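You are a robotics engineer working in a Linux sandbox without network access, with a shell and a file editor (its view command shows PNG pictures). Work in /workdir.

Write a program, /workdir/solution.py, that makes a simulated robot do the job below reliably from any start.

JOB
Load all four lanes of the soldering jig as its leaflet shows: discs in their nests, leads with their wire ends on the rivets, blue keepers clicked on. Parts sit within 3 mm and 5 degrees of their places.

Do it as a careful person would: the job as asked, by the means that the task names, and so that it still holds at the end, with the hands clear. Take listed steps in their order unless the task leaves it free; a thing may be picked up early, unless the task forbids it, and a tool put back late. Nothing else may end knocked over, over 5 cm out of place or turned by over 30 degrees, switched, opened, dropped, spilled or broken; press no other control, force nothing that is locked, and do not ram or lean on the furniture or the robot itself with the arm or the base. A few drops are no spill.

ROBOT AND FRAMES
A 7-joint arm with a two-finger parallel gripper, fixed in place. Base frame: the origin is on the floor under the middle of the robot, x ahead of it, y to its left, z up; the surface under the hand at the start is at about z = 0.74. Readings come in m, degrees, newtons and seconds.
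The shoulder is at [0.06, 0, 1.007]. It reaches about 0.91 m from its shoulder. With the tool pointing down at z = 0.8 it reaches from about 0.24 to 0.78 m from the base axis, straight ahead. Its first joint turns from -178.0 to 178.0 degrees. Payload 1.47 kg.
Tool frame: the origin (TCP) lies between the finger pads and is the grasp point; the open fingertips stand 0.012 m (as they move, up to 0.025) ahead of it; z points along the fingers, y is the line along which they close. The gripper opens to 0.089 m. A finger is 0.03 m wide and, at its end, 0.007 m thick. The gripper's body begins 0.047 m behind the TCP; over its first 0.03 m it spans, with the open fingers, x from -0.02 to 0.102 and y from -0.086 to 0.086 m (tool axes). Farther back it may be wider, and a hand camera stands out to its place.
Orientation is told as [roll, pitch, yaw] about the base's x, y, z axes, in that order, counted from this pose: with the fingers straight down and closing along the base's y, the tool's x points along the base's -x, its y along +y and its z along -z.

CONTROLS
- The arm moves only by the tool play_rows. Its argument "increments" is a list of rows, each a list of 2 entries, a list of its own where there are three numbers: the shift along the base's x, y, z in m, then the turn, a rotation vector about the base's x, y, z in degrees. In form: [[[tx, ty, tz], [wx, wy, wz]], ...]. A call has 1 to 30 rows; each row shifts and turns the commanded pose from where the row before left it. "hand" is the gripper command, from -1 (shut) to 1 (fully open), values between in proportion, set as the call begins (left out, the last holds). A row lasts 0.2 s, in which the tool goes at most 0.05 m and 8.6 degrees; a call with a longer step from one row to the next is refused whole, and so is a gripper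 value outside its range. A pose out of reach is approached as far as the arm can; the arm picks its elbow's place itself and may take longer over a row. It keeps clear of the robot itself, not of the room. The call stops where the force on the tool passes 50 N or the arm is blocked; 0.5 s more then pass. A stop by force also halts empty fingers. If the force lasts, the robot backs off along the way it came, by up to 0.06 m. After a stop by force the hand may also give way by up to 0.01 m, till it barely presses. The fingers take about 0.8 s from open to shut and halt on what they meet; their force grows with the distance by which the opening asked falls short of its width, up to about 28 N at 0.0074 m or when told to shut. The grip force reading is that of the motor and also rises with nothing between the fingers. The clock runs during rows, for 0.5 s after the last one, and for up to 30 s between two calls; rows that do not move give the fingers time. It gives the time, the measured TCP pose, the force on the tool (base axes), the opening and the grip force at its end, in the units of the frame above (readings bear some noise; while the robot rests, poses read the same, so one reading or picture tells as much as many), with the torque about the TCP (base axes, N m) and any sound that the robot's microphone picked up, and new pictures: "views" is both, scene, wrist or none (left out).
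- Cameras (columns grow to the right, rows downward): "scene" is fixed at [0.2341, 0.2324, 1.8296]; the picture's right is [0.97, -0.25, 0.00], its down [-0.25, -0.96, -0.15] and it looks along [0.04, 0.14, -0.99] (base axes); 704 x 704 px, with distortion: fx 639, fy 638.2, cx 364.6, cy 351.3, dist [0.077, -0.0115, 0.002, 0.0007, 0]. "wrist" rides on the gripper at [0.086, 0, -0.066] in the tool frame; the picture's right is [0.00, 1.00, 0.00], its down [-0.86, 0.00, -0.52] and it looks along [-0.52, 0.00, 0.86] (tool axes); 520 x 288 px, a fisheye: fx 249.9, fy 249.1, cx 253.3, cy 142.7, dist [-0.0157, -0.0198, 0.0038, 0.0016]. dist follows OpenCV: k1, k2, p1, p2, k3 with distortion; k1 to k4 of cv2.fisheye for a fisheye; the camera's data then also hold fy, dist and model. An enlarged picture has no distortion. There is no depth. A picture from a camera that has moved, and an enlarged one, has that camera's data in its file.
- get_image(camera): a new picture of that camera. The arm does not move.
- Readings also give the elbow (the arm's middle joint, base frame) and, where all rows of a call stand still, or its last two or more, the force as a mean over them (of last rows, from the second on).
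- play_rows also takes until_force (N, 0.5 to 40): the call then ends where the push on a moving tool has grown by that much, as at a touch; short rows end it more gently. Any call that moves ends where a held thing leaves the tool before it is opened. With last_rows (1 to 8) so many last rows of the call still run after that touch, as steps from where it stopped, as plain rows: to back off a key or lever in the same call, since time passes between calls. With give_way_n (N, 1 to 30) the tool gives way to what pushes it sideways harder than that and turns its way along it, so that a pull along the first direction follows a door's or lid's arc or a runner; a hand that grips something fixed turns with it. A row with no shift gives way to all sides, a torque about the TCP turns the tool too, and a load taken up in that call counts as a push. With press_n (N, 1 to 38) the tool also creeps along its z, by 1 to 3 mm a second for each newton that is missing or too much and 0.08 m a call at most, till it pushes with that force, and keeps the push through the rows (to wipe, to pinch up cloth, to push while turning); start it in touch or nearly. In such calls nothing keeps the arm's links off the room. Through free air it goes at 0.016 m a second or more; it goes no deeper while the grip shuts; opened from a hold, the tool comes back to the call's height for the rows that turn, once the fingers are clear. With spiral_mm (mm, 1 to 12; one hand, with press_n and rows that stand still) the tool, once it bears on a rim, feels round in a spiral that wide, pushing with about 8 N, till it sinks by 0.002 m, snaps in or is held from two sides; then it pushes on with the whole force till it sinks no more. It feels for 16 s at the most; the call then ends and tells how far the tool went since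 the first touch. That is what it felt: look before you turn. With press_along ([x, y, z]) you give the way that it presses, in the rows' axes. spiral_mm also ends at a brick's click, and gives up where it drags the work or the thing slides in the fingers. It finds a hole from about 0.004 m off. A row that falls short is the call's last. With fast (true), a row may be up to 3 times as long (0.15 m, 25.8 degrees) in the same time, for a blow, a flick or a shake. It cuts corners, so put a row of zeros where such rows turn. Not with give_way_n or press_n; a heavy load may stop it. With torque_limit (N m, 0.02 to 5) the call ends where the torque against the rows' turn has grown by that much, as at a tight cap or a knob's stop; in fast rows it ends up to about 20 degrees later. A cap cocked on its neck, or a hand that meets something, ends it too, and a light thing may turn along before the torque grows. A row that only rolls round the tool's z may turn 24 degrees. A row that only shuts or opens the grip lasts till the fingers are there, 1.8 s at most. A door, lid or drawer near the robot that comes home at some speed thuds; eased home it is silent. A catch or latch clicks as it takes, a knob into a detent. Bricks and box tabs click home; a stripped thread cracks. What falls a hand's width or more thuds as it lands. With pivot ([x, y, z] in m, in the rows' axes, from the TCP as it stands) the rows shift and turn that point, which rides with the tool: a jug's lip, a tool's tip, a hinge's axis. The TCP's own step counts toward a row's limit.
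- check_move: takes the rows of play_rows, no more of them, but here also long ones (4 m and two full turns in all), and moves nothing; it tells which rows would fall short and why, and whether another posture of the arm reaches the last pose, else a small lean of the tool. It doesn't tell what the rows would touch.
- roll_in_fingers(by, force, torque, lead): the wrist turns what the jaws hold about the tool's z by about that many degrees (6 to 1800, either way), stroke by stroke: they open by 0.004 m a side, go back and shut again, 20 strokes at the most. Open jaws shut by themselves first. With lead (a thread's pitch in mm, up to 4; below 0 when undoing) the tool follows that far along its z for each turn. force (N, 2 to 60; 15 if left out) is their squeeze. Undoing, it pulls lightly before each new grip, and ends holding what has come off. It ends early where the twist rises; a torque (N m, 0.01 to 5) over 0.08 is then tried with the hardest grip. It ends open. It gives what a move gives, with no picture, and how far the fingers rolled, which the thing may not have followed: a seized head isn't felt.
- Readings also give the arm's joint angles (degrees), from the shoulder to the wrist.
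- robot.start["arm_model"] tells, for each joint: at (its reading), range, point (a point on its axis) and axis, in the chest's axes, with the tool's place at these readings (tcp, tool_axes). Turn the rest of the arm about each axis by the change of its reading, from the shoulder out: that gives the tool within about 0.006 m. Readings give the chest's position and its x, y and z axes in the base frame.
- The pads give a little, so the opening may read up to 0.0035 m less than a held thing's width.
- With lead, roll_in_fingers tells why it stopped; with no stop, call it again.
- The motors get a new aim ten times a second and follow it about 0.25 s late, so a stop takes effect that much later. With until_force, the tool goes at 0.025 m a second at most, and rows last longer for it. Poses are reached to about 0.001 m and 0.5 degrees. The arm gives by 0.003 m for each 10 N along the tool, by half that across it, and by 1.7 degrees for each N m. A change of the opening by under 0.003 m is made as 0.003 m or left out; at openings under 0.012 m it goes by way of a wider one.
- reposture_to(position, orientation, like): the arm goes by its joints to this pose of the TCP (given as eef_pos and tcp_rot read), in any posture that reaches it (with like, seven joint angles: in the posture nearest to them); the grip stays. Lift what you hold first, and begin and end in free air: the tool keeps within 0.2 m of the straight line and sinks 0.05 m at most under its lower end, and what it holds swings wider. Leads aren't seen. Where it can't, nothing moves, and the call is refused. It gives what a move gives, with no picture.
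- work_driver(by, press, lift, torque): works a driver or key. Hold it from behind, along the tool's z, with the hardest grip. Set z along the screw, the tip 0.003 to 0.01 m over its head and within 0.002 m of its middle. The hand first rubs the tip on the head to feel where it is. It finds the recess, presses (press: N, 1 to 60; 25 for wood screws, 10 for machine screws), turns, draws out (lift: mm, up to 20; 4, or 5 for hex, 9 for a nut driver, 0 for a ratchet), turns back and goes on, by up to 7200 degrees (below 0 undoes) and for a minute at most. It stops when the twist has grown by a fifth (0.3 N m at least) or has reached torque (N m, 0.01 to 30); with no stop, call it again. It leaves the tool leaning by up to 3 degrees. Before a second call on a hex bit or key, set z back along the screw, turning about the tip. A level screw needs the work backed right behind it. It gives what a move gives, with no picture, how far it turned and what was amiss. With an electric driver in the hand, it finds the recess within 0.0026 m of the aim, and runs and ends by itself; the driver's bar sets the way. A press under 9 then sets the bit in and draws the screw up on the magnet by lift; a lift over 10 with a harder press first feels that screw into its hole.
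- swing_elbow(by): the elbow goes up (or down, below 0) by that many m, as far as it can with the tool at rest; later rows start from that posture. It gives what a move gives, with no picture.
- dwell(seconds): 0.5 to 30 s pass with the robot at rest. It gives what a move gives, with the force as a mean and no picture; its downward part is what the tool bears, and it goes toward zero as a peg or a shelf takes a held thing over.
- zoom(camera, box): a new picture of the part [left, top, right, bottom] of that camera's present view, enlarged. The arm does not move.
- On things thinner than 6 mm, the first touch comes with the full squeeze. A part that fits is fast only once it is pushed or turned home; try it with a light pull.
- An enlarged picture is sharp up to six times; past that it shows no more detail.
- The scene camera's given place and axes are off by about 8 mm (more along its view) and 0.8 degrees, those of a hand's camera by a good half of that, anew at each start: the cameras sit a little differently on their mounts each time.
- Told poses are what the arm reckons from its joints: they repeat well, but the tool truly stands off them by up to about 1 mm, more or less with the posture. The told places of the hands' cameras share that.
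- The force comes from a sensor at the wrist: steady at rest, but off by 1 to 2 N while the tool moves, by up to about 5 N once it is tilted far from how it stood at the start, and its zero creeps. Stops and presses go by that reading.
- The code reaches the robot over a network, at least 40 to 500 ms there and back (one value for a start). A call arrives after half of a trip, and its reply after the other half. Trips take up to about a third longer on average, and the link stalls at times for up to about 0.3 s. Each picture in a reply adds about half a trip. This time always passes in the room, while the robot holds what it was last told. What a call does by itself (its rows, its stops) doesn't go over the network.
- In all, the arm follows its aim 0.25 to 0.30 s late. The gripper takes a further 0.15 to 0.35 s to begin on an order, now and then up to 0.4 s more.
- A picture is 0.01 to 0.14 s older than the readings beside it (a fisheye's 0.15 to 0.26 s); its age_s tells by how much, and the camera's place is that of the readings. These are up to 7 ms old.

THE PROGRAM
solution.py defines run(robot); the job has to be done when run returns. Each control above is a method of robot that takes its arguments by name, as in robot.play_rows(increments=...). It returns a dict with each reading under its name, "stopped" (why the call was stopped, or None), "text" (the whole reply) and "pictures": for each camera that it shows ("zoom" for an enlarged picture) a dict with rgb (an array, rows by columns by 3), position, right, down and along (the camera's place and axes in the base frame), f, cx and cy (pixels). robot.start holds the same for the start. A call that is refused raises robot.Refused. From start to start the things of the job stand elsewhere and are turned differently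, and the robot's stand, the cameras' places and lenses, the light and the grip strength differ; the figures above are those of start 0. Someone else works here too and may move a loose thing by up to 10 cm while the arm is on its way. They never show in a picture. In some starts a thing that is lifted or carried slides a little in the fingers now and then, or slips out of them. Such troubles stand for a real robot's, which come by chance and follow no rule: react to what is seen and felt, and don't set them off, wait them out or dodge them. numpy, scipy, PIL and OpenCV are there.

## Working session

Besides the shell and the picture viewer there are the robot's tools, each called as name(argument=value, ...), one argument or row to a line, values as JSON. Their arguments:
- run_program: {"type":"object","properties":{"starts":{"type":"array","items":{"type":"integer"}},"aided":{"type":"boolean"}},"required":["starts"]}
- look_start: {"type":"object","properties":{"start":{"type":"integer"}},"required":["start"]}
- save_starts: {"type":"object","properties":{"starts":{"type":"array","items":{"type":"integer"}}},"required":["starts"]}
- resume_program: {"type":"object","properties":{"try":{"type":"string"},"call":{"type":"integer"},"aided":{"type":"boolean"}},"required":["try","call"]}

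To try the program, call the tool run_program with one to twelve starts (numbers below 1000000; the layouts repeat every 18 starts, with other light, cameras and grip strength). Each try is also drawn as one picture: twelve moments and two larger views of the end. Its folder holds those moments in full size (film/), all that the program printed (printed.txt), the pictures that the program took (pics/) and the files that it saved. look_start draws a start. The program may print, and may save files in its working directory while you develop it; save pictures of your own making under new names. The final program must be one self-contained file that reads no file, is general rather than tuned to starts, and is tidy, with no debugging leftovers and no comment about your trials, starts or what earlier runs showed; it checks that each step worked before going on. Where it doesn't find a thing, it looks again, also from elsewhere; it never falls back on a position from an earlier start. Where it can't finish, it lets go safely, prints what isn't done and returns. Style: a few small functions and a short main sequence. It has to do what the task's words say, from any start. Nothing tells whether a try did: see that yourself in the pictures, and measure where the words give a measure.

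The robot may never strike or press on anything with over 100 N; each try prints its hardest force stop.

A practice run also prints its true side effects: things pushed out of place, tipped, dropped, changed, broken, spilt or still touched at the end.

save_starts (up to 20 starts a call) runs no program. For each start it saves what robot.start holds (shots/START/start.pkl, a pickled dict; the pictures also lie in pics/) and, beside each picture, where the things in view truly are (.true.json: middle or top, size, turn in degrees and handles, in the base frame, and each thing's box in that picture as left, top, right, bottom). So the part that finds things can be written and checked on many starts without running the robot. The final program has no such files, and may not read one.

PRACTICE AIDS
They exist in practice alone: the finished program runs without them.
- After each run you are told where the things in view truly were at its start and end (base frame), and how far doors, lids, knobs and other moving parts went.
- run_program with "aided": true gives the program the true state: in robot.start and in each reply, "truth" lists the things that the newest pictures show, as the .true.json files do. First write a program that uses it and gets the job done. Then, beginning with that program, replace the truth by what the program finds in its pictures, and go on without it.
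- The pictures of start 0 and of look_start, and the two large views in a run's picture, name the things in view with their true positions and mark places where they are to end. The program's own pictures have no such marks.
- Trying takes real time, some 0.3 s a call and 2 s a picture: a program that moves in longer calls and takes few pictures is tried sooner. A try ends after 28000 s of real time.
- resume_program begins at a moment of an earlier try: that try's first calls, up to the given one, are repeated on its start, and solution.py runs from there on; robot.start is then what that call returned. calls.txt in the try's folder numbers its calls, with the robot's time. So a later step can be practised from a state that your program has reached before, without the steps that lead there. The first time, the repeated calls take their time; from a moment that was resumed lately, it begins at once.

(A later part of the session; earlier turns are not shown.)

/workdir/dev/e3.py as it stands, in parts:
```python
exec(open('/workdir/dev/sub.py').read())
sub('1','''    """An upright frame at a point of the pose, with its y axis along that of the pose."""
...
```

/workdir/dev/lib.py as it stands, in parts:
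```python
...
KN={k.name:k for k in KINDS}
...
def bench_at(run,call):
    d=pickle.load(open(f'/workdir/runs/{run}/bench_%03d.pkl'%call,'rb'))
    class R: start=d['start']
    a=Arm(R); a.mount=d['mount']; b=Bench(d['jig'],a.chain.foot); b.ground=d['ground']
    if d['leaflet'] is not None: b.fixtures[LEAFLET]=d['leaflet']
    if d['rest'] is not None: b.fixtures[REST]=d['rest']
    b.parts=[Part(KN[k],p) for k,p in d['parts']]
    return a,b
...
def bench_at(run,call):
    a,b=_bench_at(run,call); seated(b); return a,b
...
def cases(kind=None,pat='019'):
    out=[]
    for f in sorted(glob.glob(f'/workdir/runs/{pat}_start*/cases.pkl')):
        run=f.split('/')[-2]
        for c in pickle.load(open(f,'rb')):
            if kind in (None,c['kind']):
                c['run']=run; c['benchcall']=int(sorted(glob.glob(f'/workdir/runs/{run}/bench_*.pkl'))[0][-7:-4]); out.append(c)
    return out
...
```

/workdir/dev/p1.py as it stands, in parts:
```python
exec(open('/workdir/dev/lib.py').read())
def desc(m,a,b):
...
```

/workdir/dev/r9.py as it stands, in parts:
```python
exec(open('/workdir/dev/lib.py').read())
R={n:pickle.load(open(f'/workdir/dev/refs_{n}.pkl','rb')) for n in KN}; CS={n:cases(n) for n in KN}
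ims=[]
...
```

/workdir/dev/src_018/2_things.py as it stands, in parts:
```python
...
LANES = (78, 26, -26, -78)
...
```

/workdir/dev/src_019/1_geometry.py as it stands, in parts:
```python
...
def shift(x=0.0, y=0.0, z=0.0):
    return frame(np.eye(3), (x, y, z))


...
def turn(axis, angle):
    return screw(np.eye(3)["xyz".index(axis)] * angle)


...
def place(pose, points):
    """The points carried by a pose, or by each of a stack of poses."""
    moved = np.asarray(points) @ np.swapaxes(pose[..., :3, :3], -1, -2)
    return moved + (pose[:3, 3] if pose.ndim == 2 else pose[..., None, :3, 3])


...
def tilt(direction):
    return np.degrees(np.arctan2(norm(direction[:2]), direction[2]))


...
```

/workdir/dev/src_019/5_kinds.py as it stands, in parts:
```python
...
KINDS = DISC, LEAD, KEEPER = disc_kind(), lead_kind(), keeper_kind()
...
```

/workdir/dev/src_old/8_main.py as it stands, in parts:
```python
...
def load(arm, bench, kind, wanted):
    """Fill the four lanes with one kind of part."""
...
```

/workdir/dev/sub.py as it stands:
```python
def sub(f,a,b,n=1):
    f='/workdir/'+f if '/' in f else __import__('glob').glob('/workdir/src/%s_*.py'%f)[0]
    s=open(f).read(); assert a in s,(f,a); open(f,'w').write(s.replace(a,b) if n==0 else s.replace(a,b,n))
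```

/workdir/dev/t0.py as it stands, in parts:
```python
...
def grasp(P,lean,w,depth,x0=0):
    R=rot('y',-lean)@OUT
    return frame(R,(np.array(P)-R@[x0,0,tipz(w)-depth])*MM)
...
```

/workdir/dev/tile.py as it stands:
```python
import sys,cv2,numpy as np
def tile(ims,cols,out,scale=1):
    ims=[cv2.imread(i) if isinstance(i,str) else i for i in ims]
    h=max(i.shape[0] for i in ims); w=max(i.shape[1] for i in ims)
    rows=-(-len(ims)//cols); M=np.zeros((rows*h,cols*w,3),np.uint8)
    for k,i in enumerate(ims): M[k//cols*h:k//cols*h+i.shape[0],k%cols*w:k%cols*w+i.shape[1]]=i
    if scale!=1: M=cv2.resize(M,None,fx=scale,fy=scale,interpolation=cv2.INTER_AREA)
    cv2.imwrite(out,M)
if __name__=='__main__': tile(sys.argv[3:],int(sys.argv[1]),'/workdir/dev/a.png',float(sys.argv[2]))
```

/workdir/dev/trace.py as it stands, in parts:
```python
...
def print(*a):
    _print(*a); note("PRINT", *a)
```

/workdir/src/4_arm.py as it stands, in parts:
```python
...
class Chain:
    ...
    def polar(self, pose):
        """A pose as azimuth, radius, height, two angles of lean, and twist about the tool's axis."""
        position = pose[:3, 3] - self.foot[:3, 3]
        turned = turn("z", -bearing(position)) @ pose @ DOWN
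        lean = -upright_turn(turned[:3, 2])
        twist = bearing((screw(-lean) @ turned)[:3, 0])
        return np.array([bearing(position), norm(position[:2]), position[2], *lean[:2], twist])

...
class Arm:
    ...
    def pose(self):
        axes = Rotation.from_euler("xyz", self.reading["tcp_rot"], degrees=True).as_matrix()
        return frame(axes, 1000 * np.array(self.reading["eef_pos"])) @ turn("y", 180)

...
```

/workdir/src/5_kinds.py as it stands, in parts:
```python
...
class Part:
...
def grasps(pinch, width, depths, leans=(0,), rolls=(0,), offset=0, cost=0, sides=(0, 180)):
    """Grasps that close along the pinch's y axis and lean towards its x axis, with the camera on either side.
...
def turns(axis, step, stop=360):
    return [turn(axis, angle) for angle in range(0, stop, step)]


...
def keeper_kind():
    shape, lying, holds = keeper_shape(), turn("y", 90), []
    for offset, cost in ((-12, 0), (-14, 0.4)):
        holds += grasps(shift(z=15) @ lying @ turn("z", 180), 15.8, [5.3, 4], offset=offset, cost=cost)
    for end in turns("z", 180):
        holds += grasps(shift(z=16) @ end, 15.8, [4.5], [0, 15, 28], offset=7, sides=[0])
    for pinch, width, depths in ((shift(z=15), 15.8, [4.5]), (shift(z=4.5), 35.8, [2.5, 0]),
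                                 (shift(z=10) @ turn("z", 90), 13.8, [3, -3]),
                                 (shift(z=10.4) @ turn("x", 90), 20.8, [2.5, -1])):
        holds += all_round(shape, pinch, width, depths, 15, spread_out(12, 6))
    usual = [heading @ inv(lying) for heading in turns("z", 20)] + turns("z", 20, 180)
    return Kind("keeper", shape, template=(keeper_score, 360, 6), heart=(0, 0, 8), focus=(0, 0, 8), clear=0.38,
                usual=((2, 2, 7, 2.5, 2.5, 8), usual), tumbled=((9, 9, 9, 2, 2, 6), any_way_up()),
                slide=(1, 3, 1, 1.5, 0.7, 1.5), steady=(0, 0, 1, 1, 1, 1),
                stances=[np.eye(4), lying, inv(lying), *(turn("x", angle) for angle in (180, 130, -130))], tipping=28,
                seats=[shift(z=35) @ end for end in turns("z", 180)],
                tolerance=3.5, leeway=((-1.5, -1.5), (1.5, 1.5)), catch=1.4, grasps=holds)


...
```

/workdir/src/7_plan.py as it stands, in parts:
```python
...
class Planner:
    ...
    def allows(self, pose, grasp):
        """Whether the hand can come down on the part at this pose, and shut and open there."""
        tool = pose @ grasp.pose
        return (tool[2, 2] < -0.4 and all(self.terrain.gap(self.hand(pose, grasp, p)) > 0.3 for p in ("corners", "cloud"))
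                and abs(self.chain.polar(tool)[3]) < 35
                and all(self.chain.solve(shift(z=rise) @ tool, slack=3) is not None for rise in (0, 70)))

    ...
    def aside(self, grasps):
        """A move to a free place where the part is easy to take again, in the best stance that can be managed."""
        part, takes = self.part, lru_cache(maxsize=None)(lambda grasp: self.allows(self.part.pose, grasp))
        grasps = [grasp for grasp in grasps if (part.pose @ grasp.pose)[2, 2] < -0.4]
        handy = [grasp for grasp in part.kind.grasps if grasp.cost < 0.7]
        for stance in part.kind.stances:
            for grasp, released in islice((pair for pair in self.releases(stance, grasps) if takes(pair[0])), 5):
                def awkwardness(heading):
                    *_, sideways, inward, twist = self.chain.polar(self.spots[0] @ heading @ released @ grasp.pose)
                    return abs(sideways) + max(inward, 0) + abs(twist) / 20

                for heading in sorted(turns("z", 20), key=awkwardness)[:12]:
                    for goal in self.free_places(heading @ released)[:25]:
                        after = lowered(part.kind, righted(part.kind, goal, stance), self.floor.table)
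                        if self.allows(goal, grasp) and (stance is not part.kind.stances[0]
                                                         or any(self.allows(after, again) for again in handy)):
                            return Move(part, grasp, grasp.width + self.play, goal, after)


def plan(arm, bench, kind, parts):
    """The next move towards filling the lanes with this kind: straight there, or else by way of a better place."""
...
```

```bash
cd /workdir; python3 - <<'EOF'
exec(open('/workdir/dev/sub.py').read())
sub('7','''        handy = [grasp for grasp in part.kind.grasps if grasp.cost < 0.7]
        for stance in part.kind.stances:
''','''        for stance in part.kind.stances:
            handy = [grasp for grasp in part.kind.grasps if grasp.cost < 0.7 and (stance @ grasp.pose)[2, 2] < -0.7]
''')
sub('7','''(stance is not part.kind.stances[0]
                                                         or any(self.allows(after, again) for again in handy)):''','''(not handy or any(self.allows(after, again) for again in handy)):''')
sub('5','''    for offset, cost in ((-12, 0), (-14, 0.4)):
        holds += grasps(shift(z=15) @ lying @ turn("z", 180), 15.8, [5.3, 4], offset=offset, cost=cost)
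    for end in turns("z", 180):
        holds += grasps(shift(z=16) @ end, 15.8, [4.5], [0, 15, 28], offset=7, sides=[0])
''','''    for end in turns("z", 180):
        holds += grasps(shift(z=16) @ end, 15.8, [4.5], [0, 15, 28], offset=7, sides=[0])
        for offset, cost in ((-12, 0), (-14, 0.4)):
            holds += grasps(shift(z=15) @ end @ lying @ turn("z", 180), 15.8, [5.3, 4], offset=offset, cost=cost)
''')
EOF
cat > dev/r11.py <<'EOF'
# planner on the dropped parts, alone among the jig (and the seated parts of earlier kinds)
exec(open('/workdir/dev/lib.py').read())
from multiprocessing import Pool
R={n:pickle.load(open(f'/workdir/dev/refs_{n}.pkl','rb')) for n in KN}; CS={n:cases(n) for n in KN}
def desc(m,a,b):
    t=m.part.pose@m.grasp.pose; g=m.goal@m.grasp.pose
    return '%s c%.1f w%d o%d pick %s put %s t%d lift%.0f'%('LANE' if m.lane else 'roll' if not m.opening else 'aside',m.grasp.cost,m.grasp.width,m.opening-m.grasp.width,a.chain.polar(t).round().astype(int)[[3,4]],a.chain.polar(g).round().astype(int)[[3,4]],tilt(m.settled[:3,2]),0 if m.lane else place(m.goal,m.part.kind.shape.corners)[:,2].min()-b.jig[2,3])
def one(job):
    n,i=job; k=KN[n]; c=CS[n][i]; r=R[n][i]; a,b=bench_at(c['run'],c['benchcall'])
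    b.parts=[Part(q,b.jig@shift(y=y)@q.seats[0],y) for q in KINDS[:KINDS.index(k)] for y in LANES]; p=Part(k,r); b.parts.append(p); out=[]; t=time.time()
    for _ in range(5):
        m=plan(a,b,k,[p])
        if not m: out.append('FAIL'); break
        out.append(desc(m,a,b)); p.pose=m.settled; p.tries+=1
        if m.lane: break
    return '%s %d t%d %s %.0fs: %s'%(n,i,c['truth']['tilt'],place(inv(b.jig)@r,k.heart).astype(int),time.time()-t,' | '.join(out[:-1]+[out[-1][:9]]))
with Pool(2) as P:
    for o in P.imap(one,[(n,i) for n in sys.argv[1:] for i in range(len(CS[n]))]): print(o,flush=True)
EOF
export OMP_NUM_THREADS=1 OPENBLAS_NUM_THREADS=1; time python3 dev/r11.py disc keeper lead
```

```text
disc 0 t38 [90 39 31] 1s: LANE c0.0
disc 1 t154 [-100   97   17] 5s: aside c3.0 w25 o14 pick [ 2 -2] put [ 0 -3] t154 lift0 | aside c3.9 w25 o14 pick [  0 -59] put [  8 -22] t0 lift1 | LANE c0.0
disc 2 t154 [24 62 17] 1s: FAIL
disc 3 t16 [ 21 -86  16] 1s: aside c3.5 w25 o14 pick [ 0 -4] put [  0 -20] t0 lift0 | LANE c0.0
disc 4 t0 [-26 -23  14] 0s: LANE c1.9
disc 5 t88 [-108  -51   22] 1s: aside c3.0 w28 o14 pick [-15   3] put [ -5 -35] t0 lift0 | LANE c0.0
disc 6 t0 [-161  131    4] 0s: LANE c0.7
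disc 7 t154 [ -74 -168    7] 2s: aside c3.0 w25 o14 pick [-3 -1] put [ 0 -3] t154 lift0 | aside c3.9 w25 o14 pick [  0 -59] put [  8 -22] t0 lift1 | LANE c0.0
disc 8 t8 [ 85 -55  24] 0s: LANE c0.0
disc 9 t0 [-89 -73  14] 0s: LANE c0.0
disc 10 t154 [153  53   7] 2s: aside c3.0 w25 o14 pick [  7 -11] put [ -4 -12] t154 lift0 | aside c3.0 w25 o14 pick [ 4 10] put [  0 -11] t154 lift0 | aside c3.9 w25 o14 pick [  0 -51] put [-11 -30] t0 lift4 | LANE c0.7
disc 11 t0 [55 -4 14] 0s: LANE c0.0
disc 12 t0 [-121  128    4] 0s: LANE c0.0
disc 13 t0 [-23 -63  13] 0s: LANE c1.2
disc 14 t0 [-132  171   13] 1s: aside c3.0 w28 o14 pick [10 24] put [  0 -26] t0 lift0 | LANE c0.0
disc 15 t0 [-26 -24  14] 0s: LANE c1.9
disc 16 t0 [ -77 -104   14] 0s: LANE c0.7
disc 17 t0 [127 -49   3] 0s: LANE c1.9
disc 18 t171 [105 -59  28] 3s: aside c3.5 w25 o14 pick [-22   8] put [ -1 -24] t154 lift0 | aside c3.5 w25 o14 pick [1 9] put [-1 -9] t154 lift0 | aside c3.0 w25 o14 pick [ 3 -4] put [0 5] t154 lift0 | aside c3.6 w25 o14 pick [  0 -59] put [  8 -22] t0 lift2 | LANE c0.0
disc 19 t0 [-14 256  12] 1s: aside c3.0 w28 o14 pick [-13 -18] put [ -4 -22] t0 lift0 | LANE c0.0
disc 20 t172 [-152  130   14] 3s: aside c3.0 w25 o14 pick [-3 -2] put [  5 -13] t154 lift0 | aside c3.0 w25 o14 pick [-4 10] put [  0 -11] t154 lift-0 | aside c3.0 w25 o14 pick [ 0 -3] put [ 0 -3] t154 lift-0 | aside c3.0 w25 o14 pick [ 0 -3] put [ 0 -3] t154 lift-0 | aside c3.
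disc 21 t0 [50  9 14] 0s: LANE c0.7
disc 22 t171 [ -42 -111   14] 5s: aside c3.0 w25 o14 pick [3 1] put [  5 -13] t154 lift0 | aside c3.0 w25 o14 pick [-4 10] put [  0 -11] t154 lift0 | aside c3.9 w25 o14 pick [  0 -59] put [  8 -22] t0 lift1 | LANE c0.0
disc 23 t0 [-93 -15  13] 0s: LANE c0.0
disc 24 t154 [   9 -278    7] 2s: aside c3.0 w25 o14 pick [-3 -5] put [0 5] t154 lift0 | aside c3.9 w25 o14 pick [  0 -59] put [  8 -22] t0 lift1 | LANE c0.0
disc 25 t154 [-192  322    7] 3s: aside c3.0 w25 o14 pick [-3 -8] put [-1 -8] t154 lift0 | aside c3.0 w25 o14 pick [-7  8] put [  0 -11] t154 lift0 | aside c3.9 w25 o14 pick [  0 -51] put [ 21 -24] t0 lift4 | LANE c0.0
disc 26 t0 [ 22 -67  13] 0s: LANE c0.7
disc 27 t0 [ -18 -146    3] 0s: LANE c0.0
keeper 0 t90 [-59  47  18] 1s: FAIL
keeper 1 t90 [-144   91   18] 1s: aside c4.5 w20 o8 pick [-14   2] put [ -3 -15] t89 lift0 | aside c0.0 w15 o14 pick [0 0] put [  0 -62] t0 lift0 | LANE c0.0
keeper 2 t90 [ 35 -92  18] 1s: aside c3.6 w20 o4 pick [ 1 -1] put [0 0] t89 lift0 | aside c0.0 w15 o14 pick [0 0] put [  0 -62] t0 lift0 | LANE c0.0
keeper 3 t0 [ 29 -20  18] 1s: FAIL
keeper 4 t0 [-66  32  18] 1s: aside c3.0 w35 o8 pick [0 1] put [0 0] t0 lift0 | LANE c0.0
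keeper 5 t90 [-64  95  16] 8s: aside c3.6 w20 o8 pick [-1 -1] put [0 0] t89 lift0 | aside c0.0 w15 o14 pick [0 0] put [0 0] t89 lift0 | aside c0.0 w15 o14 pick [0 0] put [0 0] t89 lift0 | aside c3.9 w35 o14 pick [ 0 15] put [  0 -47] t0 lift0 | LANE c0.0
keeper 6 t90 [ -96 -171    7] 1s: aside c0.0 w15 o14 pick [0 0] put [  0 -62] t0 lift-0 | LANE c0.0
keeper 7 t90 [  37 -217    7] 1s: aside c0.0 w15 o14 pick [ 0 -1] put [  0 -62] t0 lift0 | LANE c0.0
keeper 8 t90 [-25 -43  17] 0s: FAIL
keeper 9 t0 [ 77 -52  18] 0s: FAIL
keeper 10 t90 [   5 -201    7] 0s: aside c0.0 w15 o14 pick [ 1 -1] put [  0 -62] t0 lift-0 | LANE c0.0
keeper 11 t90 [ -58 -222    7] 0s: aside c0.0 w15 o14 pick [ 1 -2] put [  0 -62] t0 lift0 | LANE c0.0
keeper 12 t90 [-52 -56  16] 1s: FAIL
keeper 13 t130 [-132   57   25] 1s: FAIL
keeper 14 t180 [ 62 124  13] 1s: aside c3.3 w35 o14 pick [ 0 -1] put [  0 -62] t90 lift0 | aside c0.0 w15 o14 pick [0 0] put [  0 -62] t0 lift0 | LANE c0.0
keeper 15 t130 [172  96  13] 0s: FAIL
keeper 16 t90 [40 18 17] 0s: FAIL
keeper 17 t72 [ 84 -50  28] 0s: FAIL
keeper 18 t90 [-135  -43   16] 1s: aside c3.3 w35 o8 pick [-14  -3] put [  5 -14] t89 lift0 | aside c0.0 w15 o14 pick [0 0] put [  0 -62] t0 lift0 | LANE c0.0
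keeper 19 t0 [   8 -220    7] 0s: LANE c0.0
keeper 20 t116 [-207  -54   24] 0s: FAIL
lead 0 t14 [-114 -222    8] 0s: LANE c1.1
lead 1 t156 [-107   14   31] 2s: aside c3.0 w9 o14 pick [4 4] put [ 6 -1] t178 lift0 | aside c3.4 w9 o14 pick [12 -3] put [10 -7] t178 lift0 | aside c3.4 w9 o14 pick [-8  9] put [  5 -11] t178 lift0 | aside c3.4 w9 o14 pick [  5 -11] put [  5 -11] t178 lift0 | aside c3.
lead 2 t59 [-74 -56  36] 1s: aside c3.0 w9 o14 pick [32 -5] put [ 13 -16] t1 lift0 | LANE c0.1
lead 3 t2 [ -73 -163    7] 0s: LANE c0.1
lead 4 t54 [-34 -81  15] 1s: aside c3.0 w9 o14 pick [-2  4] put [ 0 -8] t1 lift0 | LANE c0.1
lead 5 t5 [-104  -94   25] 0s: LANE c0.1
lead 6 t172 [-31  61  34] 1s: aside c3.0 w9 o14 pick [-32 -19] put [  2 -37] t178 lift0 | aside c3.4 w9 o14 pick [ 0 12] put [ -1 -12] t178 lift0 | roll c0.0 w0 o0 pick [0 0] put [0 0] t1 lift0 | LANE c0.1
lead 7 t5 [ -32 -167   14] 0s: LANE c0.1
lead 8 t4 [ -62 -132   17] 0s: LANE c0.1
lead 9 t176 [-97 -53  22] 3s: aside c3.0 w9 o14 pick [12  0] put [  1 -12] t178 lift-0 | aside c3.4 w9 o14 pick [ -1 -12] put [ -1 -12] t178 lift-0 | aside c3.4 w9 o14 pick [ -1 -12] put [ -1 -12] t178 lift-0 | aside c3.4 w9 o14 pick [ -1 -12] put [ -1 -12] t178 lift-0 | aside c3.
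lead 10 t173 [-50 -97  20] 2s: aside c3.0 w9 o14 pick [13  4] put [ -1 -14] t178 lift-0 | aside c3.4 w9 o14 pick [ -5 -11] put [ -1 -12] t178 lift-0 | aside c3.4 w9 o14 pick [ -1 -12] put [ -1 -12] t178 lift-0 | aside c3.4 w9 o14 pick [ -1 -12] put [ -1 -12] t178 lift-0 | aside c3.
lead 11 t135 [-76  64  26] 0s: aside c3.0 w9 o14 pick [ 34 -17] put [ -3 -24] t1 lift0 | LANE c0.1
lead 12 t22 [-77  29  37] 0s: LANE c0.1
lead 13 t60 [-107   77   30] 1s: aside c3.0 w9 o14 pick [-19   0] put [ 0 -6] t1 lift0 | LANE c0.1
lead 14 t2 [ -94 -220    8] 0s: LANE c0.7
lead 15 t29 [ -88 -171   16] 0s: LANE c0.1
lead 16 t106 [-48 154  18] 1s: aside c3.0 w9 o14 pick [-35 -10] put [ -6 -36] t1 lift0 | LANE c0.1
lead 17 t179 [-66 -63  35] 2s: aside c3.0 w9 o14 pick [13 -1] put [10 -8] t178 lift0 | aside c3.4 w9 o14 pick [10 -7] put [10 -7] t178 lift0 | aside c3.4 w9 o14 pick [10 -7] put [10 -7] t178 lift0 | aside c3.4 w9 o14 pick [10 -7] put [10 -7] t178 lift0 | aside c3.
lead 18 t170 [ -65 -107   29] 3s: aside c3.0 w9 o14 pick [26  6] put [ 12 -23] t178 lift0 | aside c3.4 w9 o14 pick [10 -7] put [10 -7] t178 lift0 | aside c3.4 w9 o14 pick [10 -7] put [10 -7] t178 lift0 | aside c3.4 w9 o14 pick [10 -7] put [10 -7] t178 lift0 | aside c3.
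lead 19 t18 [-29  19  34] 0s: LANE c0.1
lead 20 t11 [-81 -63  42] 0s: LANE c0.1
lead 21 t171 [ -95 -146   26] 2s: aside c3.0 w9 o14 pick [ -8 -21] put [-10 -20] t178 lift0 | aside c3.4 w9 o14 pick [8 9] put [10 -7] t178 lift0 | aside c3.4 w9 o14 pick [10 -7] put [10 -7] t178 lift0 | aside c3.4 w9 o14 pick [10 -7] put [10 -7] t178 lift0 | aside c3.
real	0m37.265s
user	1m8.772s
sys	0m1.711s
```

```bash
cd /workdir; ls; ls src dev | head -120; wc -l src/*.py
```

```text
__pycache__
dev
pics
runs
shots
solution.py
src
start0
dev:
M4.npy
a.png
b.png
ba1.py
base.py
bench0.pkl
bench1.pkl
bench10.pkl
bench11.pkl
bench12.pkl
bench13.pkl
bench14.pkl
bench15.pkl
bench16.pkl
bench17.pkl
bench2.pkl
bench3.pkl
bench4.pkl
bench5.pkl
bench6.pkl
bench7.pkl
bench8.pkl
bench9.pkl
build.sh
cache.py
cal.pkl
calls.py
ctx.sh
e1.py
e2.py
e3.py
final_truth.py
geo.py
geo2.py
grip_view.py
hook.py
j2.py
joints.py
k1.py
k2.py
leadcases.pkl
lib.py
log.sh
lowers.py
m0.png
m1.png
m2.png
m3.png
m4.png
mont.py
p1.py
p2.py
p3.py
p4.py
q1.py
q10.py
q2.py
q3.py
q4.py
q5.py
q6.py
q7.py
q8.py
q9.py
r1.py
r10.py
r11.py
r2.py
r3.py
r4.py
r5.py
r6.py
r7.py
r8.py
r9.py
ref_disc.png
ref_keeper.png
ref_lead.png
refs_disc.pkl
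refs_keeper.pkl
refs_lead.pkl
reloc.py
save_bench.py
scatter.py
sheet.py
showshots.py
src_016
src_018
src_019
src_old
stats.py
stats2.py
sub.py
t0.py
t1.py
t2.py
t3.py
t4.py
t5.py
t_post.py
tile.py
trace.py
v0.py
v1.py
v2.py
v3.py
v4.py
v4b.py
v5.py
v6.py
v7.py
vis.py

src:
1_geometry.py
2_things.py
3_vision.py
4_arm.py
5_kinds.py
  180 src/1_geometry.py
   90 src/2_things.py
  241 src/3_vision.py
  189 src/4_arm.py
  176 src/5_kinds.py
  250 src/6_bench.py
  144 src/7_plan.py
  190 src/8_main.py
 1460 total
```

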